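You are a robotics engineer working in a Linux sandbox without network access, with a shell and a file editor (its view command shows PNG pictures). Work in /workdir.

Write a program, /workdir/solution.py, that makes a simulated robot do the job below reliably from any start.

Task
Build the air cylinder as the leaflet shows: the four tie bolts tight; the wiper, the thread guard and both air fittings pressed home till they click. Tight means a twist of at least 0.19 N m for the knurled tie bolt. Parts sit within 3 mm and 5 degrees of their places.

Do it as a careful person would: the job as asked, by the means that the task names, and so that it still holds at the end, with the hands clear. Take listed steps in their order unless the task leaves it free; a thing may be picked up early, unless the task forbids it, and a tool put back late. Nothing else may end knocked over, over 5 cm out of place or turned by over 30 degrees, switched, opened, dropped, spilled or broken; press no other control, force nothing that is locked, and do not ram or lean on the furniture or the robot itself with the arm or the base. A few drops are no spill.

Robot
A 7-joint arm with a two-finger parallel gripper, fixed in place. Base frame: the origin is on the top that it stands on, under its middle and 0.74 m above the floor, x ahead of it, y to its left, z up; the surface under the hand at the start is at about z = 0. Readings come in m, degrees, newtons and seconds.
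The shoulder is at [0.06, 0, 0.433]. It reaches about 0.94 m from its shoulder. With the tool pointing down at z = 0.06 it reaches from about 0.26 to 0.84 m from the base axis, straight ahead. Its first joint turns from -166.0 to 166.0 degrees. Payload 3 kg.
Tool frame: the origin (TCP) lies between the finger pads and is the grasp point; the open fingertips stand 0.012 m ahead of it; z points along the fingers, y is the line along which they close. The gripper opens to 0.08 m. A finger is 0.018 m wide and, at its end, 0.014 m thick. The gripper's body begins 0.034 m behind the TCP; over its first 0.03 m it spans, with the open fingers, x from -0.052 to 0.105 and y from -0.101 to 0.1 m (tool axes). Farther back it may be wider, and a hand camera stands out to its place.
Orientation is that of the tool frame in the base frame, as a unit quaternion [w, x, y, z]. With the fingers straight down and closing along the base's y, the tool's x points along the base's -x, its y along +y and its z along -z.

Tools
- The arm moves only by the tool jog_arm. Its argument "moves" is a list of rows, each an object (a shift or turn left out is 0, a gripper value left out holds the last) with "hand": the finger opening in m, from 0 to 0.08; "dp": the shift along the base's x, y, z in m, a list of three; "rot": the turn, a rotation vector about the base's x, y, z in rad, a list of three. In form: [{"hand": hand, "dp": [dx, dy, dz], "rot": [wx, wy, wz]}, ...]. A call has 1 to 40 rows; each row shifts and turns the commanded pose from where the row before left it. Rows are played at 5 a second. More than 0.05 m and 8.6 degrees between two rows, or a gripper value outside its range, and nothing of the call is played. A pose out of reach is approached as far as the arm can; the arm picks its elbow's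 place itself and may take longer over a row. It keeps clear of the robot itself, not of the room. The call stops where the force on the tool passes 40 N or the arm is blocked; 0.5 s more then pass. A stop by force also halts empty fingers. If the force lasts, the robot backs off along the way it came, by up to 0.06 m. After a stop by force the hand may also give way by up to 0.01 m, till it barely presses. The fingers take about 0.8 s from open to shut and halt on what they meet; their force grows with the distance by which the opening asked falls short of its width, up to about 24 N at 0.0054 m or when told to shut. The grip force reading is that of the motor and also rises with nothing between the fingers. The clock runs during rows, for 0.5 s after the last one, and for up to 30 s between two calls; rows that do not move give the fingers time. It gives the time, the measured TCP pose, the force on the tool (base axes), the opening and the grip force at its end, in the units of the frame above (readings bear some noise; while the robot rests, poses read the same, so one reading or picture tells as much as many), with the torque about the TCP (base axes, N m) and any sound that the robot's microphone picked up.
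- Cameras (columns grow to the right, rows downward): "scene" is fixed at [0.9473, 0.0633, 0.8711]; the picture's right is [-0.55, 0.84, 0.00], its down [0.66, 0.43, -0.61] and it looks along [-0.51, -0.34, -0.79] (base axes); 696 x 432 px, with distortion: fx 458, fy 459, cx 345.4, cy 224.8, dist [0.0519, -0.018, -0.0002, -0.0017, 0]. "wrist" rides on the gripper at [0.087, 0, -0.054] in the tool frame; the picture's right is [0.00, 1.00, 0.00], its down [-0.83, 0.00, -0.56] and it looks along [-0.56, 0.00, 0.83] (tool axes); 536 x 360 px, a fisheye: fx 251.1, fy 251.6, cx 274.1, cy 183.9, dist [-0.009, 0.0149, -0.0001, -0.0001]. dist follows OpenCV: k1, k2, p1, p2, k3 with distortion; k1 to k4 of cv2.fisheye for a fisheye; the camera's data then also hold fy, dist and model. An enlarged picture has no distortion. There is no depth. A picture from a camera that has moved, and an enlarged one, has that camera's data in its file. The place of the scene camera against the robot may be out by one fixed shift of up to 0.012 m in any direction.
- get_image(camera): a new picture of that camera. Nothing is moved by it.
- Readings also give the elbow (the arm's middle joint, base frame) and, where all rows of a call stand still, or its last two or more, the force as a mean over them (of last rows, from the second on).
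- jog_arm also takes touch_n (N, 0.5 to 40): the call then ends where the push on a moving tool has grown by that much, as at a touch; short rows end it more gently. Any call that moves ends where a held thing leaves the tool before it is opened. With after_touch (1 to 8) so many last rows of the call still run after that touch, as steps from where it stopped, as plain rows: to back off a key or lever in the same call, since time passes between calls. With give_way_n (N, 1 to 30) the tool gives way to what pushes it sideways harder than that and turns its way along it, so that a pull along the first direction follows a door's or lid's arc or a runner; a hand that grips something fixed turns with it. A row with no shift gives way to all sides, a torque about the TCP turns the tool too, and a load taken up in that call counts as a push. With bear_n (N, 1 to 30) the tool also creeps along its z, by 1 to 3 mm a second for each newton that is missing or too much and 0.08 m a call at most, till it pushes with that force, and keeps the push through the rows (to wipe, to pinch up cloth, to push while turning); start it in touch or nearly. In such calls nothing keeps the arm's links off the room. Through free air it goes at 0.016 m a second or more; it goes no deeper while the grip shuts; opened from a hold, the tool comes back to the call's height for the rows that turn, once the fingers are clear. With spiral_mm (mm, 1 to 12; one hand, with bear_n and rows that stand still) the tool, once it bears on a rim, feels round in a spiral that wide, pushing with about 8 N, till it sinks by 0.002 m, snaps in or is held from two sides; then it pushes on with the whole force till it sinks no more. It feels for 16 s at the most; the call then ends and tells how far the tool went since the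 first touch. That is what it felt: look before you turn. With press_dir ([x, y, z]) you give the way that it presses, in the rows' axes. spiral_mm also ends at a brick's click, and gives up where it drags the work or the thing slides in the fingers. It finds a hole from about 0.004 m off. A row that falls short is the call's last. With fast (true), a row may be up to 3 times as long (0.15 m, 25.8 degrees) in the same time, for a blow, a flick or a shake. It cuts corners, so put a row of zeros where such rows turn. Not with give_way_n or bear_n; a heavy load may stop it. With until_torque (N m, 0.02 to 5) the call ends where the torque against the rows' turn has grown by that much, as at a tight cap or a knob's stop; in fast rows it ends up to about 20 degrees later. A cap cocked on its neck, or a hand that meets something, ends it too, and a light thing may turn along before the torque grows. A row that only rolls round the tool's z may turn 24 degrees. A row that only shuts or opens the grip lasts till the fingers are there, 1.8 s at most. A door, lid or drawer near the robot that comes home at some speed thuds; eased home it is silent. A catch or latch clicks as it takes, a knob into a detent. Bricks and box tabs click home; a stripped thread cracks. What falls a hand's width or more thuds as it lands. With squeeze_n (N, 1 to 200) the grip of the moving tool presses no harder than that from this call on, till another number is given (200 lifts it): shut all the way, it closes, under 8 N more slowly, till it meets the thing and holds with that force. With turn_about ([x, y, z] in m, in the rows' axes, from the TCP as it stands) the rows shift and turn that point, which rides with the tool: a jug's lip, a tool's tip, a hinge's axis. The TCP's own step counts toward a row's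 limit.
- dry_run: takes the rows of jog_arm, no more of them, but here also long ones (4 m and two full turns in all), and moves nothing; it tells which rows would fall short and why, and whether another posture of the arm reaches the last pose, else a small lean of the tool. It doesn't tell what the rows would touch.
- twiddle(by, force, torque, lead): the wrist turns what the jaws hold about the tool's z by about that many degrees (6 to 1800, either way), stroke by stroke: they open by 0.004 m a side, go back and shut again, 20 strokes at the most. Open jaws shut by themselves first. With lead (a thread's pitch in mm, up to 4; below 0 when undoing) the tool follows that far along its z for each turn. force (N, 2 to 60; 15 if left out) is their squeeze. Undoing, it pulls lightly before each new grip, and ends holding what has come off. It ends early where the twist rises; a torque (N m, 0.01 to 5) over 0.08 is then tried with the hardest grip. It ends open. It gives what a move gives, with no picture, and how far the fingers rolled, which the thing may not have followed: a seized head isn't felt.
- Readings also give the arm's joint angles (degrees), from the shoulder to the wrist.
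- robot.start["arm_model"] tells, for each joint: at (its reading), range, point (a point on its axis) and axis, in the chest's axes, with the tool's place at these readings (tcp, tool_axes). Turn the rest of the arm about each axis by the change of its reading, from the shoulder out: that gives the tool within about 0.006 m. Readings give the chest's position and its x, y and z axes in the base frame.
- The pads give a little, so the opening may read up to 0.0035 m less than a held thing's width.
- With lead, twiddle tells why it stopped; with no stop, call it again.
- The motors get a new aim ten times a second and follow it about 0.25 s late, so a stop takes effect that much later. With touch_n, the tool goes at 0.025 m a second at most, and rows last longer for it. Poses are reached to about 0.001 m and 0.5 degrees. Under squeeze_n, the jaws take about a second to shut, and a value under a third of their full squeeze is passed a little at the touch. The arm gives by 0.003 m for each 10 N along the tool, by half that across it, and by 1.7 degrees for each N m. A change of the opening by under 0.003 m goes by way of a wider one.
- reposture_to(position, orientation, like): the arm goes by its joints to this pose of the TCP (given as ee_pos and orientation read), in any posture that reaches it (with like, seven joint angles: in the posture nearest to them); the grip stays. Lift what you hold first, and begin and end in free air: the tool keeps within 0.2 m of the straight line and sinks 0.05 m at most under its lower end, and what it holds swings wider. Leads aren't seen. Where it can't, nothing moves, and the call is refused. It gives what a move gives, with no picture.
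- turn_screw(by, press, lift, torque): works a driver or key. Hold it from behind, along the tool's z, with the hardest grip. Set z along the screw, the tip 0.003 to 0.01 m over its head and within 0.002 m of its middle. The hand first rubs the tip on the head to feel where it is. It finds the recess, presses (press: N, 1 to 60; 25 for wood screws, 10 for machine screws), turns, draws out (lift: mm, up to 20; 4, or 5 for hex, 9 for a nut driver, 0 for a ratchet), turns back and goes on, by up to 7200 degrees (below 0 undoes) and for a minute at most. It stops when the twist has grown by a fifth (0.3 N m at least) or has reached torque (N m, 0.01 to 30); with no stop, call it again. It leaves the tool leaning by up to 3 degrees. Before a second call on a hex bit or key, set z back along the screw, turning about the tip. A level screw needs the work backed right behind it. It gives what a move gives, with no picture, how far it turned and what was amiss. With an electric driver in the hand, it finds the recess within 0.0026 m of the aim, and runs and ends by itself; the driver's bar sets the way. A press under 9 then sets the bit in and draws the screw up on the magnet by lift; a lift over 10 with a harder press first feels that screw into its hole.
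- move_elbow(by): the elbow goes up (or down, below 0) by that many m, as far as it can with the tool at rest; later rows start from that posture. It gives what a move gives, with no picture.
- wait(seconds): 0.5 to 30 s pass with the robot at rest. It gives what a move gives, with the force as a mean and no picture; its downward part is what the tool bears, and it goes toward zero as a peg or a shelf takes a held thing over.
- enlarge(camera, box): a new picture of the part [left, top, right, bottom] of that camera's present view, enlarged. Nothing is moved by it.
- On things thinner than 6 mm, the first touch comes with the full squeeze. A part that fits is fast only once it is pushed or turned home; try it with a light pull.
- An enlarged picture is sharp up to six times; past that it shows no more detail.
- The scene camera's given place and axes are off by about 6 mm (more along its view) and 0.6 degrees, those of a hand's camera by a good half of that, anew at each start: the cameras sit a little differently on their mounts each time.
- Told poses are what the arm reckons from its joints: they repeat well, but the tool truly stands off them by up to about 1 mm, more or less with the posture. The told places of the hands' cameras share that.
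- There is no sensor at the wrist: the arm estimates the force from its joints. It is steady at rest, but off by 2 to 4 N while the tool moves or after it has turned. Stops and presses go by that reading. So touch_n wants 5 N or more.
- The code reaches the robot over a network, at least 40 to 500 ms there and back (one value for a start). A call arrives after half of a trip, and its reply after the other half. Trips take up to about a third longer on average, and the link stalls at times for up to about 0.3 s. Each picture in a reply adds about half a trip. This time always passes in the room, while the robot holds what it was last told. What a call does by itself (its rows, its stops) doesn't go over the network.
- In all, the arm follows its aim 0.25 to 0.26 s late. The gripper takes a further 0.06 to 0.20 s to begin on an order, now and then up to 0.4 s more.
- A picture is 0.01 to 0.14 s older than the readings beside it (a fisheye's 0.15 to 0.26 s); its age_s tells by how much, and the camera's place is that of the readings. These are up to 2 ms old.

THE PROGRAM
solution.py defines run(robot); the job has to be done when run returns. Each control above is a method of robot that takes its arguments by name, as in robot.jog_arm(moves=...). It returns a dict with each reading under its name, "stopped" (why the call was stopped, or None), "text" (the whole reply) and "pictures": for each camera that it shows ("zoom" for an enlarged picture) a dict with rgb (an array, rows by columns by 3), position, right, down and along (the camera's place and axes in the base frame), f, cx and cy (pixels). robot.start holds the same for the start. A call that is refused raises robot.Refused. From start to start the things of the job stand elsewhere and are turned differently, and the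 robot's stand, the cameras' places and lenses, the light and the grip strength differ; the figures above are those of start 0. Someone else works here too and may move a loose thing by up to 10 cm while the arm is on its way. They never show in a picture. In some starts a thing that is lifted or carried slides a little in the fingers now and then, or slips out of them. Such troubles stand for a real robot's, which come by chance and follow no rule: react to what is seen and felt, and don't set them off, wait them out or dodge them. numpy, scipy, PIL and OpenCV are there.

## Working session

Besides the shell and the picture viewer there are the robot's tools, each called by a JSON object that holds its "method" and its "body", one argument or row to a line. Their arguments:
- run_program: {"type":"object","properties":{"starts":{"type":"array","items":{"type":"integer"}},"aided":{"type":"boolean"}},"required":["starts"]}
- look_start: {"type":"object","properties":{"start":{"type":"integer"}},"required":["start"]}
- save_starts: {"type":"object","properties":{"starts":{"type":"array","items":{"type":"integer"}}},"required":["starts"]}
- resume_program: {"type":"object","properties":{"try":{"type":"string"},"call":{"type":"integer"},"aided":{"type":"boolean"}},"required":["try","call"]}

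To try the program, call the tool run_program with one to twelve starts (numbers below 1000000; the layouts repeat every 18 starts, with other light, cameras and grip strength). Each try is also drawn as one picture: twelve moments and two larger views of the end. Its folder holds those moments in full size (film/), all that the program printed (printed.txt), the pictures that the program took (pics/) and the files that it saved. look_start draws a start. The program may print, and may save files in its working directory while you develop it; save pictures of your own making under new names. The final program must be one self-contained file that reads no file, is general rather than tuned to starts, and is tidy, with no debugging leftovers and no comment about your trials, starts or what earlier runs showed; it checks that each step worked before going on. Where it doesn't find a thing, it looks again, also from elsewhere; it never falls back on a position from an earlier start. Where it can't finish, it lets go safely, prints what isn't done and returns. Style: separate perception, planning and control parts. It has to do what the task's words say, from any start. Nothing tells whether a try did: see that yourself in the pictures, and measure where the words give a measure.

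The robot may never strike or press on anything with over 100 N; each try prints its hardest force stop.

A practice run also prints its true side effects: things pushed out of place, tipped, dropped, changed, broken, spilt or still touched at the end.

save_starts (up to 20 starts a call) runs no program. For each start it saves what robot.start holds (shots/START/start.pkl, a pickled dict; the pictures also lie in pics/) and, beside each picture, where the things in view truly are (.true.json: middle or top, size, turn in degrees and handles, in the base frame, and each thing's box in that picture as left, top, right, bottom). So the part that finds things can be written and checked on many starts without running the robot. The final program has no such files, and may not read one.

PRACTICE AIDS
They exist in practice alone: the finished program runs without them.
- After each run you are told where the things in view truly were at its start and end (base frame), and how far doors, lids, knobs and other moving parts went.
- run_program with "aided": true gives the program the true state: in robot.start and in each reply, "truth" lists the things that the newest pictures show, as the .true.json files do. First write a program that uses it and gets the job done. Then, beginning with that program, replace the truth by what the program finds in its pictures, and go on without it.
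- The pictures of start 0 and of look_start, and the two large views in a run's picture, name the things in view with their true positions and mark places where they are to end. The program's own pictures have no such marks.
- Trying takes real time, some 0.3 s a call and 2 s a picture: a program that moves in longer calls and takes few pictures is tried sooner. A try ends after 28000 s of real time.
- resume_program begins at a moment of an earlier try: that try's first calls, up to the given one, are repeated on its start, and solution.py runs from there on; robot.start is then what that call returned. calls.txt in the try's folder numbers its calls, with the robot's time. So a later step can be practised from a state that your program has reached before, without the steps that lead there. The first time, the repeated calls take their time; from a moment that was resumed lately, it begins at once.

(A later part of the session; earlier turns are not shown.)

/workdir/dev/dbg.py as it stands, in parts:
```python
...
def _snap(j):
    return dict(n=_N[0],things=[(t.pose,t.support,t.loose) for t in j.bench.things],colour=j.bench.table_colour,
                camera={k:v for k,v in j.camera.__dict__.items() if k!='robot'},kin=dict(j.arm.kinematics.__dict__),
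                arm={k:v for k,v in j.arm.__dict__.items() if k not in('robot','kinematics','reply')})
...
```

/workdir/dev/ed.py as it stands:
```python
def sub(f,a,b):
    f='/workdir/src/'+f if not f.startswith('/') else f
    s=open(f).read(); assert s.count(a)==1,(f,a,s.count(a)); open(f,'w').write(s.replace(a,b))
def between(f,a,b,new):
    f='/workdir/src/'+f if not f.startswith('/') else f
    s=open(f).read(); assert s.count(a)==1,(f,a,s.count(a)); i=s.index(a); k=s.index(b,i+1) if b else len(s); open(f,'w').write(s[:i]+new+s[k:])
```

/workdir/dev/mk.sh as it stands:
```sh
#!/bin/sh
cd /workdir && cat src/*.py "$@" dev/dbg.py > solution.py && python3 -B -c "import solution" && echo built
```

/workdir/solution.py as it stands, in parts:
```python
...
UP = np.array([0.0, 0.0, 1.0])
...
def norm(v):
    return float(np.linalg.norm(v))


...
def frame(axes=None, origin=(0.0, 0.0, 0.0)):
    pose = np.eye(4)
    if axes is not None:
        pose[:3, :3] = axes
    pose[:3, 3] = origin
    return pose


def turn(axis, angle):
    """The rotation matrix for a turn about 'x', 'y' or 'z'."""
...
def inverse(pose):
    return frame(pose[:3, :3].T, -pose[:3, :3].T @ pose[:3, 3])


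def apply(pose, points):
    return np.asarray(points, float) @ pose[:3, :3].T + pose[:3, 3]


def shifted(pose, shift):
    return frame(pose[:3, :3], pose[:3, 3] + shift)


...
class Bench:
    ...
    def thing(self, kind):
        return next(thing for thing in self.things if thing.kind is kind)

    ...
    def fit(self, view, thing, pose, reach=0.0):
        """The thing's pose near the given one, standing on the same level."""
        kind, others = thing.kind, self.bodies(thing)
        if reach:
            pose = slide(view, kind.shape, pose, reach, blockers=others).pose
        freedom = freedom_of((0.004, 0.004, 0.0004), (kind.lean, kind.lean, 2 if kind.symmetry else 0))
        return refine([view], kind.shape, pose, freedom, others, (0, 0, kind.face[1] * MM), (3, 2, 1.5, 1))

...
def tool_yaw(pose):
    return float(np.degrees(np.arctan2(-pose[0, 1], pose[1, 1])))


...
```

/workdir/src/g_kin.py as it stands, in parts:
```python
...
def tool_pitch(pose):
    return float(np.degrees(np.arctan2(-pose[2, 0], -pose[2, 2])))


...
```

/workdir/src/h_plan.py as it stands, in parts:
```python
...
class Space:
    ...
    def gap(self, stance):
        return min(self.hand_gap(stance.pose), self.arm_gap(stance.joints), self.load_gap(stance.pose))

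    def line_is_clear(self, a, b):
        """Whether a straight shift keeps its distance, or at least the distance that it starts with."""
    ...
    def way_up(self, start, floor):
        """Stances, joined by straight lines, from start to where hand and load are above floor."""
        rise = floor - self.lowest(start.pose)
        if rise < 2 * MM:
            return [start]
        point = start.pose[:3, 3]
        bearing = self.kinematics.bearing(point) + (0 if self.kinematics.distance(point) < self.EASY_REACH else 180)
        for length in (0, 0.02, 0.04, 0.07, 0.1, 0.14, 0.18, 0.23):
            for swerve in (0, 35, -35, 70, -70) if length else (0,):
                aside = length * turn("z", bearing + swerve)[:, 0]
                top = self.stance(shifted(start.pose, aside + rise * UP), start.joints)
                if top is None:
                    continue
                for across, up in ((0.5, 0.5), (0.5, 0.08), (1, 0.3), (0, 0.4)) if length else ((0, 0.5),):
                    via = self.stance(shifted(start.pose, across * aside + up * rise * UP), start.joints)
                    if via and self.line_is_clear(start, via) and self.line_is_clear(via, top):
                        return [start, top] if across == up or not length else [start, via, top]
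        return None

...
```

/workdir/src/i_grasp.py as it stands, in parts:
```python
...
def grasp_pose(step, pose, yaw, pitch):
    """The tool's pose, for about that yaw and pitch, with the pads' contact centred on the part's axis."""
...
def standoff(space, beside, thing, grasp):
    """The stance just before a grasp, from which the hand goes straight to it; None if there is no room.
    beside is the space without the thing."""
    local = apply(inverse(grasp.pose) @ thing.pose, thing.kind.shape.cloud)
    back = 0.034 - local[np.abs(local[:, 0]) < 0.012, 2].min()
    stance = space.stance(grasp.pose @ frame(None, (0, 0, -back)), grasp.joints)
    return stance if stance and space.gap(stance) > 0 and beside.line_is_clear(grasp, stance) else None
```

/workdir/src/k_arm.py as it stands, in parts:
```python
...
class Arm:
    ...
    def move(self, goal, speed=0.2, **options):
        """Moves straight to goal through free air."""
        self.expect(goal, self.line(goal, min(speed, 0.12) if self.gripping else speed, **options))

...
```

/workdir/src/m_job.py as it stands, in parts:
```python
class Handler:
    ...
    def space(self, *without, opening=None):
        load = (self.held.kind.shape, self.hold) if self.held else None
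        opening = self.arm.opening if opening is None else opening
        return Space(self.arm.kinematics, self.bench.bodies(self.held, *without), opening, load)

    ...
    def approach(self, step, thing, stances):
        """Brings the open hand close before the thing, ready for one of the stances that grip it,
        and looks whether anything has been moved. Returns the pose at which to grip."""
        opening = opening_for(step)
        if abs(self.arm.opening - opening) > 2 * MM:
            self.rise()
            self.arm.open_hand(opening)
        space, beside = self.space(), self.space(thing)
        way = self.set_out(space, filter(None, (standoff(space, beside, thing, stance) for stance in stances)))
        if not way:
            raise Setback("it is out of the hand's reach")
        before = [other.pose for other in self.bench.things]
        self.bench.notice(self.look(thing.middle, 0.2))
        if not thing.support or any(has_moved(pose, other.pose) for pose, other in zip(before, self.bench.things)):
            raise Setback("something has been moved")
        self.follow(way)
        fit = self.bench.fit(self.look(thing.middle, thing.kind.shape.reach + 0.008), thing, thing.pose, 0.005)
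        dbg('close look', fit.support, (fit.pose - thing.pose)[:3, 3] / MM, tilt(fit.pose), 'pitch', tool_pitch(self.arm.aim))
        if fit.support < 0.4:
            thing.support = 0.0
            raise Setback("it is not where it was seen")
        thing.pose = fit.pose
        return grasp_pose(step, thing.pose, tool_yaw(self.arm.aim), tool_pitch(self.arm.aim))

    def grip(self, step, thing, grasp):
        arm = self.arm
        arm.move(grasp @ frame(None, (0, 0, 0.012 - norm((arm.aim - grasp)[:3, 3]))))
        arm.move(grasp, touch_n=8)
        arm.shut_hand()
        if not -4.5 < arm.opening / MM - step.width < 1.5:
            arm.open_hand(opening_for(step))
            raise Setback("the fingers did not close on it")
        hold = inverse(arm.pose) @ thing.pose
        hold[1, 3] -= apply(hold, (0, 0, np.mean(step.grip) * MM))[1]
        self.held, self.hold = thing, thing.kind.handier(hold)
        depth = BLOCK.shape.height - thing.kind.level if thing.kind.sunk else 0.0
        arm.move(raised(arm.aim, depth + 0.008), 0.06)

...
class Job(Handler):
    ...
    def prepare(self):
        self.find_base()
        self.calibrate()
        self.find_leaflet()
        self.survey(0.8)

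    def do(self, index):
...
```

```bash
cd /workdir/dev && python3 - <<'E'
from ed import *
between('i_grasp.py','    local = apply(inverse(grasp.pose) @ thing.pose','zzzz' and None,'''    points = apply(thing.pose, thing.kind.shape.cloud) - grasp.pose[:3, 3]
    for back in (-grasp.pose[:3, 2], UP):
        between = np.abs(points @ np.cross(back, grasp.pose[:3, 1])) < 0.015
        stance = space.stance(shifted(grasp.pose, back * (0.034 + max(points[between] @ back))), grasp.joints)
        if stance and space.gap(stance) > 0 and beside.line_is_clear(grasp, stance):
            return stance
    return None


''')
between('h_plan.py','        for length in (0, 0.02','                top = self.stance','''        backward = tool_yaw(start.pose) + (180 if tool_pitch(start.pose) > 0 else 0)
        for length in (0, 0.02, 0.04, 0.07, 0.1, 0.14, 0.18, 0.23):
            for way in (*(bearing + swerve for swerve in (0, 35, -35, 70, -70)), backward) if length else (0,):
                aside = length * turn("z", way)[:, 0]
''')
sub('m_job.py','''        thing.pose = fit.pose
        return grasp_pose(step, thing.pose, tool_yaw(self.arm.aim), tool_pitch(self.arm.aim))
''','''        aim = self.arm.aim
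        planned, grasp = (grasp_pose(step, pose, tool_yaw(aim), tool_pitch(aim)) for pose in (thing.pose, fit.pose))
        thing.pose = fit.pose
        self.arm.move(shifted(grasp, 0.8 * (aim - planned)[:3, 3]))
        return grasp
''')
sub('m_job.py','''        arm.move(grasp @ frame(None, (0, 0, 0.012 - norm((arm.aim - grasp)[:3, 3]))))
''','')
E
timeout 200 python3 mock.py 0 4 | uniq; cd /workdir; dev/mk.sh; cat >> solution.py <<'E'
def _run(robot):
    j=Job(robot); j.prepare(); _MISC['snap']={0:_pickle.dumps(_snap(j))}
    if min(norm(np.array(robot.start['ee_pos'])-p) for p in ([0.3822, -0.3333, 0.3419],[0.2765, 0.4148, 0.3568]))<.003:
        for i in range(17): j.do(i)
E
```

```text
green air fitting there is no way to its place
  FAIL green air fitting there is no way to its place
0 0 0 0 0 0 0 -52 0 0 0 0 0 0 0 -10 0 43 calls 333 cpu 21
green air fitting there is no way to its place
  FAIL green air fitting there is no way to its place
4 0 0 0 0 10 10 -52 0 0 0 0 0 0 -38 0 0 43 calls 332 cpu 38
built
```

{"method": "run_program", "body": {
  "starts": [0,4,1,2,6,7,10,11,13,14,15,17],
  "aided": true
}}

```text
start 0: the program ran to its end; ended at 589 s after 313 calls; force stops 0; side effects: none; picture: runs/011_start0/film.png
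truly, at the start (base frame, m): barrel seal middle [0.505, -0.178, 0.012], turned -179.0 degrees; yellow end stop middle [0.591, -0.311, 0.007], turned 67.0 degrees; cylinder barrel middle [0.395, -0.448, 0.045], turned -4.0 degrees; piston rod middle [0.784, -0.301, 0.075], turned -168.0 degrees; sensor ring middle [0.671, -0.472, 0.005], turned 78.0 degrees; stroke spacer middle [0.506, -0.079, 0.009], turned 67.0 degrees; bumper ring middle [0.73, -0.228, 0.005], turned -95.0 degrees; cylinder head middle [0.359, -0.16, 0.021], turned -158.0 degrees; bronze rod bush middle [-0.008, -0.422, 0.014], turned -109.0 degrees; knurled tie bolt middle [0.26, -0.41, 0.077], turned -167.0 degrees; knurled tie bolt middle [0.199, -0.423, 0.077], turned -167.0 degrees; knurled tie bolt middle [0.143, -0.437, 0.077], turned -167.0 degrees; knurled tie bolt middle [0.082, -0.45, 0.077], turned -167.0 degrees; rod wiper middle [0.18, -0.267, 0.009], turned 95.0 degrees; red thread guard middle [0.507, -0.46, 0.01], turned -45.0 degrees; green air fitting middle [0.217, -0.359, 0.045], turned -167.0 degrees
truly, at the end (base frame, m): cylinder barrel middle [0.43, -0.33, 0.077], turned 1.0 degrees; piston rod middle [0.431, -0.33, 0.111], turned 167.0 degrees; cylinder head middle [0.412, -0.33, 0.135], turned 180.0 degrees; knurled tie bolt middle [0.396, -0.364, 0.097], turned -30.0 degrees; knurled tie bolt middle [0.464, -0.296, 0.103], turned -137.0 degrees; knurled tie bolt middle [0.396, -0.296, 0.103], turned -75.0 degrees; knurled tie bolt middle [0.464, -0.364, 0.103], turned -121.0 degrees; rod wiper middle [0.18, -0.267, 0.009], turned 95.0 degrees; red thread guard middle [0.507, -0.46, 0.01], turned -45.0 degrees; seal rest middle [0.505, -0.179, 0.005], turned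 -179.0 degrees; air cylinder leaflet middle [0.381, -0.628, 0.133], turned 175.0 degrees; bolt stand middle [0.165, -0.401, 0.02], turned -167.0 degrees
stroke spacer something has been moved
Traceback (most recent call last):
  File "solution.py", line 1565, in run
    try: _run(_Spy(robot))
         ~~~~^^^^^^^^^^^^^
  File "solution.py", line 1587, in _run
    for i in range(17): j.do(i)
                        ~~~~^^^
  File "solution.py", line 1582, in _d
    dbg('=====',STEPS[i].kind.name,i); _MISC.setdefault('snap',{})[i]=_pickle.dumps(_snap(j)); _do(j,i)
                                                                                               ~~~^^^^^
  File "solution.py", line 1506, in do
    self.tighten()
    ~~~~~~~~~~~~^^
  File "solution.py", line 1490, in tighten
    self.turn_bolt(*bolt, leave=0.8)
    ~~~~~~~~~~~~~~^^^^^^^^^^^^^^^^^^
  File "solution.py", line 1475, in turn_bolt
    gap = self.height_over_seat(step, bolt) / MM + BOLT_TRAVEL
          ~~~~~~~~~~~~~~~~~~~~~~~~~~~~~~~~~~^~~~
TypeError: unsupported operand type(s) for /: 'NoneType' and 'float'

start 4: the program ran to its end; ended at 1940 s after 548 calls; force stops 0; side effects: cy green is still touched; picture: runs/011_start4/film.png
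truly, at the start (base frame, m): barrel seal middle [0.25, 0.558, 0.012], turned -88.0 degrees; yellow end stop middle [0.168, 0.667, 0.007], turned 170.0 degrees; cylinder barrel middle [0.375, 0.686, 0.045], turned 100.0 degrees; piston rod middle [0.065, 0.697, 0.075], turned 5.0 degrees; sensor ring middle [0.476, 0.52, 0.005], turned 53.0 degrees; stroke spacer middle [0.372, 0.605, 0.009], turned 93.0 degrees; bumper ring middle [0.548, 0.621, 0.005], turned -50.0 degrees; cylinder head middle [0.127, 0.333, 0.021], turned 50.0 degrees; bronze rod bush middle [0.331, 0.186, 0.014], turned -78.0 degrees; knurled tie bolt middle [0.454, 0.202, 0.077], turned -82.0 degrees; knurled tie bolt middle [0.461, 0.14, 0.077], turned -82.0 degrees; knurled tie bolt middle [0.47, 0.083, 0.077], turned -82.0 degrees; knurled tie bolt middle [0.477, 0.021, 0.077], turned -82.0 degrees; rod wiper middle [0.191, 0.007, 0.009], turned 0.0 degrees; red thread guard middle [0.15, 0.567, 0.01], turned 2.0 degrees; green air fitting middle [0.399, 0.164, 0.045], turned -82.0 degrees
truly, at the end (base frame, m): cylinder barrel middle [0.33, 0.38, 0.076], turned 152.0 degrees; piston rod middle [0.33, 0.38, 0.111], turned -25.0 degrees; cylinder head middle [0.33, 0.363, 0.135], turned -90.0 degrees; bronze rod bush middle [0.33, 0.381, 0.149], turned -63.0 degrees; knurled tie bolt middle [0.364, 0.346, 0.097], turned -106.0 degrees; knurled tie bolt middle [0.296, 0.414, 0.097], turned -76.0 degrees; knurled tie bolt middle [0.296, 0.346, 0.097], turned -22.0 degrees; knurled tie bolt middle [0.364, 0.414, 0.097], turned -68.0 degrees; rod wiper middle [0.191, 0.007, 0.009], turned 0.0 degrees; red thread guard middle [0.33, 0.381, 0.182], turned -33.0 degrees; green air fitting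 middle [0.288, 0.523, 0.329], turned 93.0 degrees; yellow air fitting middle [0.331, 0.319, 0.144], turned 10.0 degrees; seal rest middle [0.251, 0.559, 0.005], turned -88.0 degrees
stroke spacer something has been moved
rod wiper the arm fell short (out of reach)
rod wiper the arm fell short (out of reach)
rod wiper the arm fell short (out of reach)
red thread guard the arm fell short (out of reach)
green air fitting the arm found no way (it found no way there; nothing moved)
Traceback (most recent call last):
  File "solution.py", line 1565, in run
    try: _run(_Spy(robot))
         ~~~~^^^^^^^^^^^^^
  File "solution.py", line 1587, in _run
    for i in range(17): j.do(i)
                        ~~~~^^^
  File "solution.py", line 1582, in _d
    dbg('=====',STEPS[i].kind.name,i); _MISC.setdefault('snap',{})[i]=_pickle.dumps(_snap(j)); _do(j,i)
                                                                                               ~~~^^^^^
  File "solution.py", line 1510, in do
    self.fit_part(step, thing)
    ~~~~~~~~~~~~~^^^^^^^^^^^^^
  File "solution.py", line 1456, in fit_part
    if not self.go_to(self.space(), self.hovers(step, thing, self.hold)):
           ~~~~~~~~~~^^^^^^^^^^^^^^^^^^^^^^^^^^^^^^^^^^^^^^^^^^^^^^^^^^^
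  File "solution.py", line 1227, in go_to
    way = self.set_out(space, stances, floor)
  File "solution.py", line 1218, in set_out
    self.arm.swing(down[0])
    ~~~~~~~~~~~~~~^^^^^^^^^
  File "solution.py", line 1155, in swing
    self.swing(stance)
    ~~~~~~~~~~^^^^^^^^
  File "solution.py", line 1155, in swing
    self.swing(stance)
    ~~~~~~~~~~^^^^^^^^
  File "solution.py", line 1155, in swing
    self.swing(stance)
    ~~~~~~~~~~^^^^^^^^
  File "solution.py", line 1152, in swing
    raise Setback(f"the arm found no way ({refusal})") from None
<run_path>.Setback: the arm found no way (it found no way there; nothing moved)

start 1: the program ran to its end; ended at 89 s after 44 calls; force stops 0; side effects: none; picture: runs/011_start1/film.png
truly, at the start (base frame, m): barrel seal middle [0.144, 0.618, 0.012], turned -122.0 degrees; yellow end stop middle [0.036, 0.673, 0.007], turned 37.0 degrees; cylinder barrel middle [0.434, 0.646, 0.045], turned 66.0 degrees; piston rod middle [0.358, 0.785, 0.075], turned 151.0 degrees; sensor ring middle [0.167, 0.8, 0.005], turned 117.0 degrees; stroke spacer middle [0.314, 0.664, 0.009], turned -71.0 degrees; bumper ring middle [0.494, 0.486, 0.005], turned 81.0 degrees; cylinder head middle [0.146, 0.462, 0.021], turned -24.0 degrees; bronze rod bush middle [0.48, 0.222, 0.014], turned 127.0 degrees; knurled tie bolt middle [0.411, 0.272, 0.077], turned -107.0 degrees; knurled tie bolt middle [0.391, 0.213, 0.077], turned -107.0 degrees; knurled tie bolt middle [0.375, 0.157, 0.077], turned -107.0 degrees; knurled tie bolt middle [0.356, 0.098, 0.077], turned -107.0 degrees; rod wiper middle [0.561, 0.14, 0.009], turned -39.0 degrees; red thread guard middle [0.248, 0.727, 0.01], turned -13.0 degrees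; green air fitting middle [0.344, 0.26, 0.045], turned -107.0 degrees
truly, at the end (base frame, m): barrel seal middle [0.144, 0.618, 0.012], turned -122.0 degrees; yellow end stop middle [0.036, 0.673, 0.007], turned 37.0 degrees; cylinder barrel middle [0.434, 0.646, 0.045], turned 66.0 degrees; piston rod middle [0.358, 0.785, 0.075], turned 151.0 degrees; sensor ring middle [0.167, 0.8, 0.005], turned 117.0 degrees; stroke spacer middle [0.314, 0.664, 0.009], turned -71.0 degrees; bumper ring middle [0.494, 0.486, 0.005], turned 81.0 degrees; cylinder head middle [0.146, 0.462, 0.021], turned -24.0 degrees; bronze rod bush middle [0.48, 0.222, 0.014], turned 127.0 degrees; knurled tie bolt middle [0.411, 0.272, 0.077], turned -107.0 degrees; knurled tie bolt middle [0.391, 0.213, 0.077], turned -107.0 degrees; knurled tie bolt middle [0.375, 0.157, 0.077], turned -107.0 degrees; red thread guard middle [0.248, 0.727, 0.01], turned -13.0 degrees; green air fitting middle [0.344, 0.26, 0.045], turned -107.0 degrees; yellow air fitting middle [0.309, 0.146, 0.045], turned -107.0 degrees; air cylinder leaflet middle [0.646, 0.436, 0.133], turned -91.0 degrees

start 2: the program ran to its end; ended at 85 s after 41 calls; force stops 0; side effects: none; picture: runs/011_start2/film.png
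truly, at the start (base frame, m): barrel seal middle [0.263, 0.469, 0.012], turned -130.0 degrees; yellow end stop middle [0.289, 0.731, 0.007], turned 128.0 degrees; cylinder barrel middle [0.431, 0.179, 0.045], turned -123.0 degrees; piston rod middle [0.377, 0.471, 0.075], turned 115.0 degrees; sensor ring middle [0.145, 0.284, 0.005], turned 23.0 degrees; stroke spacer middle [0.395, 0.276, 0.009], turned -176.0 degrees; bumper ring middle [0.393, 0.57, 0.005], turned -69.0 degrees; cylinder head middle [0.238, 0.078, 0.021], turned 30.0 degrees; bronze rod bush middle [0.451, -0.192, 0.014], turned -53.0 degrees; knurled tie bolt middle [0.432, 0.063, 0.077], turned -94.0 degrees; knurled tie bolt middle [0.428, 0.0, 0.077], turned -94.0 degrees; knurled tie bolt middle [0.425, -0.057, 0.077], turned -94.0 degrees; knurled tie bolt middle [0.42, -0.119, 0.077], turned -94.0 degrees; rod wiper middle [0.218, -0.105, 0.009], turned -32.0 degrees; red thread guard middle [0.427, 0.627, 0.01], turned 146.0 degrees; green air fitting middle [0.371, 0.036, 0.045], turned -94.0 degrees
truly, at the end (base frame, m): barrel seal middle [0.263, 0.469, 0.012], turned -130.0 degrees; yellow end stop middle [0.289, 0.731, 0.007], turned 128.0 degrees; cylinder barrel middle [0.431, 0.179, 0.045], turned -123.0 degrees; piston rod middle [0.377, 0.471, 0.075], turned 115.0 degrees; sensor ring middle [0.145, 0.284, 0.005], turned 23.0 degrees; stroke spacer middle [0.395, 0.276, 0.009], turned -176.0 degrees; bumper ring middle [0.393, 0.57, 0.005], turned -69.0 degrees; cylinder head middle [0.238, 0.078, 0.021], turned 30.0 degrees; bronze rod bush middle [0.451, -0.192, 0.014], turned -53.0 degrees; knurled tie bolt middle [0.432, 0.063, 0.077], turned -94.0 degrees; knurled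 tie bolt middle [0.428, 0.0, 0.077], turned -94.0 degrees; knurled tie bolt middle [0.425, -0.057, 0.077], turned -94.0 degrees; knurled tie bolt middle [0.42, -0.119, 0.077], turned -94.0 degrees; rod wiper middle [0.218, -0.105, 0.009], turned -32.0 degrees; red thread guard middle [0.427, 0.627, 0.01], turned 146.0 degrees; green air fitting middle [0.371, 0.036, 0.045], turned -94.0 degrees

start 6: the program ran to its end; ended at 68 s after 38 calls; force stops 0; side effects: none; picture: runs/011_start6/film.png
truly, at the start (base frame, m): barrel seal middle [0.314, 0.359, 0.012], turned -72.0 degrees; yellow end stop middle [0.228, 0.501, 0.007], turned -32.0 degrees; cylinder barrel middle [0.469, 0.136, 0.045], turned -87.0 degrees; piston rod middle [0.556, 0.49, 0.075], turned -137.0 degrees; sensor ring middle [0.307, 0.64, 0.005], turned 19.0 degrees; bumper ring middle [0.428, 0.385, 0.005], turned -134.0 degrees; cylinder head middle [0.312, -0.027, 0.021], turned -166.0 degrees; bronze rod bush middle [0.209, -0.161, 0.014], turned 112.0 degrees; knurled tie bolt middle [0.483, -0.044, 0.077], turned -84.0 degrees; knurled tie bolt middle [0.489, -0.107, 0.077], turned -84.0 degrees; knurled tie bolt middle [0.496, -0.164, 0.077], turned -84.0 degrees; knurled tie bolt middle [0.502, -0.226, 0.077], turned -84.0 degrees; rod wiper middle [0.305, -0.216, 0.009], turned 128.0 degrees; red thread guard middle [0.21, 0.427, 0.01], turned -113.0 degrees; green air fitting middle [0.427, -0.082, 0.045], turned -84.0 degrees; yellow air fitting middle [0.44, -0.201, 0.045], turned -84.0 degrees
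truly, at the end (base frame, m): barrel seal middle [0.314, 0.359, 0.012], turned -72.0 degrees; yellow end stop middle [0.228, 0.501, 0.007], turned -32.0 degrees; cylinder barrel middle [0.469, 0.136, 0.045], turned -87.0 degrees; piston rod middle [0.556, 0.49, 0.075], turned -137.0 degrees; sensor ring middle [0.307, 0.64, 0.005], turned 19.0 degrees; stroke spacer middle [0.159, 0.339, 0.009], turned -67.0 degrees; bumper ring middle [0.428, 0.385, 0.005], turned -134.0 degrees; cylinder head middle [0.312, -0.027, 0.021], turned -166.0 degrees; bronze rod bush middle [0.209, -0.161, 0.014], turned 112.0 degrees; knurled tie bolt middle [0.483, -0.044, 0.077], turned -84.0 degrees; knurled tie bolt middle [0.489, -0.107, 0.077], turned -84.0 degrees; knurled tie bolt middle [0.496, -0.164, 0.077], turned -84.0 degrees; knurled tie bolt middle [0.502, -0.226, 0.077], turned -84.0 degrees; rod wiper middle [0.305, -0.216, 0.009], turned 128.0 degrees; red thread guard middle [0.21, 0.427, 0.01], turned -113.0 degrees; green air fitting middle [0.427, -0.082, 0.045], turned -84.0 degrees

start 7: the program ran to its end; ended at 89 s after 44 calls; force stops 0; side effects: none; picture: runs/011_start7/film.png
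truly, at the start (base frame, m): barrel seal middle [0.327, 0.442, 0.012], turned -97.0 degrees; yellow end stop middle [0.412, 0.429, 0.007], turned -56.0 degrees; cylinder barrel middle [0.328, 0.674, 0.045], turned -12.0 degrees; piston rod middle [0.413, 0.661, 0.075], turned -45.0 degrees; sensor ring middle [0.185, 0.317, 0.005], turned -3.0 degrees; stroke spacer middle [0.48, 0.528, 0.009], turned 113.0 degrees; bumper ring middle [0.485, 0.449, 0.005], turned 120.0 degrees; cylinder head middle [0.22, 0.085, 0.021], turned -143.0 degrees; bronze rod bush middle [0.182, 0.242, 0.014], turned -16.0 degrees; knurled tie bolt middle [0.48, 0.134, 0.077], turned -80.0 degrees; knurled tie bolt middle [0.49, 0.072, 0.077], turned -80.0 degrees; knurled tie bolt middle [0.501, 0.015, 0.077], turned -80.0 degrees; knurled tie bolt middle [0.511, -0.047, 0.077], turned -80.0 degrees; rod wiper middle [0.323, -0.106, 0.009], turned 48.0 degrees; red thread guard middle [0.431, 0.537, 0.01], turned -55.0 degrees; green air fitting middle [0.426, 0.093, 0.045], turned -80.0 degrees
truly, at the end (base frame, m): barrel seal middle [0.327, 0.442, 0.012], turned -97.0 degrees; yellow end stop middle [0.412, 0.429, 0.007], turned -56.0 degrees; cylinder barrel middle [0.328, 0.674, 0.045], turned -12.0 degrees; piston rod middle [0.413, 0.661, 0.075], turned -45.0 degrees; sensor ring middle [0.185, 0.317, 0.005], turned -3.0 degrees; stroke spacer middle [0.48, 0.528, 0.009], turned 113.0 degrees; bumper ring middle [0.485, 0.449, 0.005], turned 120.0 degrees; cylinder head middle [0.22, 0.085, 0.021], turned -143.0 degrees; bronze rod bush middle [0.182, 0.242, 0.014], turned -16.0 degrees; knurled tie bolt middle [0.48, 0.134, 0.077], turned -80.0 degrees; knurled tie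 bolt middle [0.49, 0.072, 0.077], turned -80.0 degrees; knurled tie bolt middle [0.501, 0.015, 0.077], turned -80.0 degrees; knurled tie bolt middle [0.511, -0.047, 0.077], turned -80.0 degrees; rod wiper middle [0.323, -0.106, 0.009], turned 48.0 degrees; red thread guard middle [0.431, 0.537, 0.01], turned -55.0 degrees; green air fitting middle [0.426, 0.093, 0.045], turned -80.0 degrees

start 10: the program ran to its end; ended at 92 s after 44 calls; force stops 0; side effects: none; picture: runs/011_start10/film.png
truly, at the start (base frame, m): barrel seal middle [0.574, 0.19, 0.012], turned -148.0 degrees; yellow end stop middle [0.617, 0.355, 0.007], turned -4.0 degrees; cylinder barrel middle [0.558, -0.104, 0.045], turned 101.0 degrees; piston rod middle [0.733, 0.13, 0.075], turned 30.0 degrees; sensor ring middle [0.856, 0.158, 0.005], turned 5.0 degrees; stroke spacer middle [0.686, 0.271, 0.009], turned 115.0 degrees; bumper ring middle [0.745, 0.316, 0.005], turned 84.0 degrees; cylinder head middle [0.381, 0.189, 0.021], turned 97.0 degrees; bronze rod bush middle [0.107, -0.148, 0.014], turned -135.0 degrees; knurled tie bolt middle [0.417, -0.091, 0.077], turned -122.0 degrees; knurled tie bolt middle [0.384, -0.144, 0.077], turned -122.0 degrees; knurled tie bolt middle [0.354, -0.193, 0.077], turned -122.0 degrees; knurled tie bolt middle [0.32, -0.246, 0.077], turned -122.0 degrees; rod wiper middle [0.412, -0.441, 0.009], turned -86.0 degrees; red thread guard middle [0.688, 0.209, 0.01], turned -94.0 degrees; green air fitting middle [0.35, -0.086, 0.045], turned -122.0 degrees
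truly, at the end (base frame, m): barrel seal middle [0.574, 0.19, 0.012], turned -148.0 degrees; yellow end stop middle [0.617, 0.355, 0.007], turned -4.0 degrees; cylinder barrel middle [0.558, -0.104, 0.045], turned 101.0 degrees; piston rod middle [0.733, 0.13, 0.075], turned 30.0 degrees; sensor ring middle [0.856, 0.158, 0.005], turned 5.0 degrees; stroke spacer middle [0.686, 0.271, 0.009], turned 115.0 degrees; bumper ring middle [0.745, 0.316, 0.005], turned 84.0 degrees; cylinder head middle [0.381, 0.189, 0.021], turned 97.0 degrees; bronze rod bush middle [0.107, -0.148, 0.014], turned -135.0 degrees; knurled tie bolt middle [0.417, -0.091, 0.077], turned -122.0 degrees; knurled tie bolt middle [0.384, -0.144, 0.077], turned -122.0 degrees; knurled tie bolt middle [0.354, -0.193, 0.077], turned -122.0 degrees; knurled tie bolt middle [0.32, -0.246, 0.077], turned -122.0 degrees; rod wiper middle [0.412, -0.441, 0.009], turned -86.0 degrees; red thread guard middle [0.688, 0.209, 0.01], turned -94.0 degrees; green air fitting middle [0.35, -0.086, 0.045], turned -122.0 degrees

start 11: the program ran to its end; ended at 85 s after 44 calls; force stops 0; side effects: none; picture: runs/011_start11/film.png
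truly, at the start (base frame, m): barrel seal middle [0.181, 0.41, 0.012], turned -99.0 degrees; yellow end stop middle [0.264, 0.752, 0.007], turned -2.0 degrees; cylinder barrel middle [0.303, 0.604, 0.045], turned 112.0 degrees; piston rod middle [0.149, 0.568, 0.075], turned 76.0 degrees; sensor ring middle [0.449, 0.308, 0.005], turned -162.0 degrees; stroke spacer middle [0.5, 0.57, 0.009], turned -103.0 degrees; bumper ring middle [0.512, 0.291, 0.005], turned 175.0 degrees; cylinder head middle [0.123, 0.264, 0.021], turned 24.0 degrees; bronze rod bush middle [0.356, -0.128, 0.014], turned -177.0 degrees; knurled tie bolt middle [0.514, 0.13, 0.077], turned -90.0 degrees; knurled tie bolt middle [0.514, 0.067, 0.077], turned -90.0 degrees; knurled tie bolt middle [0.515, 0.01, 0.077], turned -90.0 degrees; knurled tie bolt middle [0.514, -0.053, 0.077], turned -90.0 degrees; rod wiper middle [0.251, -0.069, 0.009], turned 72.0 degrees; red thread guard middle [0.28, 0.687, 0.01], turned 50.0 degrees; green air fitting middle [0.455, 0.099, 0.045], turned -90.0 degrees
truly, at the end (base frame, m): barrel seal middle [0.181, 0.41, 0.012], turned -99.0 degrees; yellow end stop middle [0.264, 0.752, 0.007], turned -2.0 degrees; cylinder barrel middle [0.303, 0.604, 0.045], turned 112.0 degrees; piston rod middle [0.149, 0.568, 0.075], turned 76.0 degrees; sensor ring middle [0.449, 0.308, 0.005], turned -162.0 degrees; stroke spacer middle [0.5, 0.57, 0.009], turned -103.0 degrees; bumper ring middle [0.512, 0.291, 0.005], turned 175.0 degrees; cylinder head middle [0.123, 0.264, 0.021], turned 24.0 degrees; knurled tie bolt middle [0.514, 0.13, 0.077], turned -90.0 degrees; rod wiper middle [0.251, -0.069, 0.009], turned 72.0 degrees; red thread guard middle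 [0.28, 0.687, 0.01], turned 50.0 degrees; air cylinder leaflet middle [0.653, 0.385, 0.133], turned -92.0 degrees

start 13: the program ran to its end; ended at 82 s after 44 calls; force stops 0; side effects: none; picture: runs/011_start13/film.png
truly, at the start (base frame, m): barrel seal middle [0.205, 0.544, 0.012], turned -81.0 degrees; yellow end stop middle [0.203, 0.694, 0.007], turned -23.0 degrees; cylinder barrel middle [0.418, 0.385, 0.045], turned -15.0 degrees; piston rod middle [0.351, 0.61, 0.075], turned 164.0 degrees; sensor ring middle [0.061, 0.536, 0.005], turned 173.0 degrees; stroke spacer middle [0.3, 0.498, 0.009], turned -174.0 degrees; bumper ring middle [0.4, 0.75, 0.005], turned -68.0 degrees; cylinder head middle [0.067, 0.355, 0.021], turned -143.0 degrees; bronze rod bush middle [0.203, 0.02, 0.014], turned -47.0 degrees; knurled tie bolt middle [0.41, 0.134, 0.077], turned -88.0 degrees; knurled tie bolt middle [0.411, 0.072, 0.077], turned -88.0 degrees; knurled tie bolt middle [0.414, 0.014, 0.077], turned -88.0 degrees; knurled tie bolt middle [0.415, -0.048, 0.077], turned -88.0 degrees; rod wiper middle [0.439, 0.228, 0.009], turned 121.0 degrees; red thread guard middle [0.379, 0.529, 0.01], turned -66.0 degrees; green air fitting middle [0.351, 0.102, 0.045], turned -88.0 degrees
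truly, at the end (base frame, m): barrel seal middle [0.205, 0.544, 0.012], turned -81.0 degrees; yellow end stop middle [0.203, 0.694, 0.007], turned -23.0 degrees; cylinder barrel middle [0.418, 0.385, 0.045], turned -15.0 degrees; piston rod middle [0.351, 0.61, 0.075], turned 164.0 degrees; sensor ring middle [0.061, 0.536, 0.005], turned 173.0 degrees; stroke spacer middle [0.3, 0.498, 0.009], turned -174.0 degrees; bumper ring middle [0.4, 0.75, 0.005], turned -68.0 degrees; cylinder head middle [0.067, 0.355, 0.021], turned -143.0 degrees; bronze rod bush middle [0.203, 0.02, 0.014], turned -47.0 degrees; knurled tie bolt middle [0.41, 0.134, 0.077], turned -88.0 degrees; knurled tie bolt middle [0.411, 0.072, 0.077], turned -88.0 degrees; knurled tie bolt middle [0.414, 0.014, 0.077], turned -88.0 degrees; knurled tie bolt middle [0.415, -0.048, 0.077], turned -88.0 degrees; rod wiper middle [0.439, 0.228, 0.009], turned 121.0 degrees; red thread guard middle [0.379, 0.529, 0.01], turned -66.0 degrees; green air fitting middle [0.351, 0.102, 0.045], turned -88.0 degrees

start 14: the program ran to its end; ended at 80 s after 44 calls; force stops 0; side effects: none; picture: runs/011_start14/film.png
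truly, at the start (base frame, m): barrel seal middle [0.247, 0.516, 0.012], turned -80.0 degrees; yellow end stop middle [0.504, 0.328, 0.007], turned -57.0 degrees; cylinder barrel middle [0.287, 0.678, 0.045], turned -84.0 degrees; piston rod middle [0.413, 0.501, 0.075], turned -12.0 degrees; sensor ring middle [0.421, 0.595, 0.005], turned 153.0 degrees; stroke spacer middle [0.489, 0.465, 0.009], turned -163.0 degrees; bumper ring middle [0.261, 0.416, 0.005], turned -17.0 degrees; cylinder head middle [0.151, 0.343, 0.021], turned 101.0 degrees; bronze rod bush middle [0.2, -0.083, 0.014], turned 155.0 degrees; knurled tie bolt middle [0.389, 0.02, 0.077], turned -89.0 degrees; knurled tie bolt middle [0.389, -0.043, 0.077], turned -89.0 degrees; knurled tie bolt middle [0.391, -0.101, 0.077], turned -89.0 degrees; knurled tie bolt middle [0.391, -0.163, 0.077], turned -89.0 degrees; rod wiper middle [0.315, 0.102, 0.009], turned 138.0 degrees; red thread guard middle [0.173, 0.632, 0.01], turned -90.0 degrees; green air fitting middle [0.33, -0.012, 0.045], turned -89.0 degrees
truly, at the end (base frame, m): barrel seal middle [0.247, 0.516, 0.012], turned -80.0 degrees; yellow end stop middle [0.504, 0.328, 0.007], turned -57.0 degrees; cylinder barrel middle [0.287, 0.678, 0.045], turned -84.0 degrees; piston rod middle [0.413, 0.501, 0.075], turned -12.0 degrees; sensor ring middle [0.421, 0.595, 0.005], turned 153.0 degrees; stroke spacer middle [0.489, 0.465, 0.009], turned -163.0 degrees; bumper ring middle [0.261, 0.416, 0.005], turned -17.0 degrees; cylinder head middle [0.151, 0.343, 0.021], turned 101.0 degrees; bronze rod bush middle [0.2, -0.083, 0.014], turned 155.0 degrees; knurled tie bolt middle [0.389, 0.02, 0.077], turned -89.0 degrees; knurled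 tie bolt middle [0.389, -0.043, 0.077], turned -89.0 degrees; knurled tie bolt middle [0.391, -0.101, 0.077], turned -89.0 degrees; knurled tie bolt middle [0.391, -0.163, 0.077], turned -89.0 degrees; rod wiper middle [0.315, 0.102, 0.009], turned 138.0 degrees; red thread guard middle [0.173, 0.632, 0.01], turned -90.0 degrees; green air fitting middle [0.33, -0.012, 0.045], turned -89.0 degrees

start 15: the program ran to its end; ended at 92 s after 44 calls; force stops 0; side effects: none; picture: runs/011_start15/film.png
truly, at the start (base frame, m): barrel seal middle [0.222, 0.539, 0.012], turned -90.0 degrees; yellow end stop middle [0.454, 0.729, 0.007], turned 0.0 degrees; cylinder barrel middle [0.159, 0.392, 0.045], turned -134.0 degrees; piston rod middle [0.376, 0.626, 0.075], turned 73.0 degrees; sensor ring middle [0.148, 0.722, 0.005], turned -119.0 degrees; stroke spacer middle [0.279, 0.698, 0.009], turned 172.0 degrees; bumper ring middle [0.288, 0.513, 0.005], turned -102.0 degrees; cylinder head middle [0.141, 0.266, 0.021], turned -81.0 degrees; bronze rod bush middle [0.315, 0.191, 0.014], turned 128.0 degrees; knurled tie bolt middle [0.491, 0.138, 0.077], turned -103.0 degrees; knurled tie bolt middle [0.476, 0.077, 0.077], turned -103.0 degrees; knurled tie bolt middle [0.464, 0.021, 0.077], turned -103.0 degrees; knurled tie bolt middle [0.448, -0.04, 0.077], turned -103.0 degrees; rod wiper middle [0.437, 0.242, 0.009], turned -42.0 degrees; red thread guard middle [0.207, 0.667, 0.01], turned -73.0 degrees; green air fitting middle [0.426, 0.122, 0.045], turned -103.0 degrees
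truly, at the end (base frame, m): barrel seal middle [0.222, 0.539, 0.012], turned -90.0 degrees; yellow end stop middle [0.454, 0.729, 0.007], turned 0.0 degrees; cylinder barrel middle [0.159, 0.392, 0.045], turned -134.0 degrees; piston rod middle [0.376, 0.626, 0.075], turned 73.0 degrees; sensor ring middle [0.148, 0.722, 0.005], turned -119.0 degrees; stroke spacer middle [0.279, 0.698, 0.009], turned 172.0 degrees; bumper ring middle [0.288, 0.513, 0.005], turned -102.0 degrees; cylinder head middle [0.141, 0.266, 0.021], turned -81.0 degrees; bronze rod bush middle [0.315, 0.191, 0.014], turned 128.0 degrees; knurled tie bolt middle [0.491, 0.138, 0.077], turned -103.0 degrees; knurled tie bolt middle [0.476, 0.077, 0.077], turned -103.0 degrees; knurled tie bolt middle [0.464, 0.021, 0.077], turned -103.0 degrees; knurled tie bolt middle [0.448, -0.04, 0.077], turned -103.0 degrees; rod wiper middle [0.437, 0.242, 0.009], turned -42.0 degrees; red thread guard middle [0.207, 0.667, 0.01], turned -73.0 degrees; green air fitting middle [0.426, 0.122, 0.045], turned -103.0 degrees

start 17: the program ran to its end; ended at 91 s after 44 calls; force stops 0; side effects: none; picture: runs/011_start17/film.png
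truly, at the start (base frame, m): barrel seal middle [0.492, 0.17, 0.012], turned -99.0 degrees; yellow end stop middle [0.671, 0.081, 0.007], turned 106.0 degrees; cylinder barrel middle [0.793, 0.081, 0.045], turned 148.0 degrees; piston rod middle [0.356, 0.123, 0.075], turned -107.0 degrees; sensor ring middle [0.736, 0.215, 0.005], turned -125.0 degrees; stroke spacer middle [0.633, 0.009, 0.009], turned 68.0 degrees; bumper ring middle [0.832, 0.151, 0.005], turned 60.0 degrees; cylinder head middle [0.539, -0.101, 0.021], turned 70.0 degrees; bronze rod bush middle [0.113, -0.173, 0.014], turned 158.0 degrees; knurled tie bolt middle [0.376, -0.354, 0.077], turned -153.0 degrees; knurled tie bolt middle [0.32, -0.382, 0.077], turned -153.0 degrees; knurled tie bolt middle [0.269, -0.408, 0.077], turned -153.0 degrees; knurled tie bolt middle [0.213, -0.436, 0.077], turned -153.0 degrees; rod wiper middle [0.067, -0.238, 0.009], turned 13.0 degrees; red thread guard middle [0.611, 0.3, 0.01], turned 4.0 degrees; green air fitting middle [0.322, -0.315, 0.045], turned -153.0 degrees
truly, at the end (base frame, m): barrel seal middle [0.492, 0.17, 0.012], turned -99.0 degrees; yellow end stop middle [0.671, 0.081, 0.007], turned 106.0 degrees; cylinder barrel middle [0.793, 0.081, 0.045], turned 148.0 degrees; piston rod middle [0.356, 0.123, 0.075], turned -107.0 degrees; sensor ring middle [0.736, 0.215, 0.005], turned -125.0 degrees; stroke spacer middle [0.633, 0.009, 0.009], turned 68.0 degrees; bumper ring middle [0.832, 0.151, 0.005], turned 60.0 degrees; cylinder head middle [0.539, -0.101, 0.021], turned 70.0 degrees; red thread guard middle [0.611, 0.3, 0.01], turned 4.0 degrees; air cylinder leaflet middle [0.68, -0.228, 0.133], turned -133.0 degrees
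```

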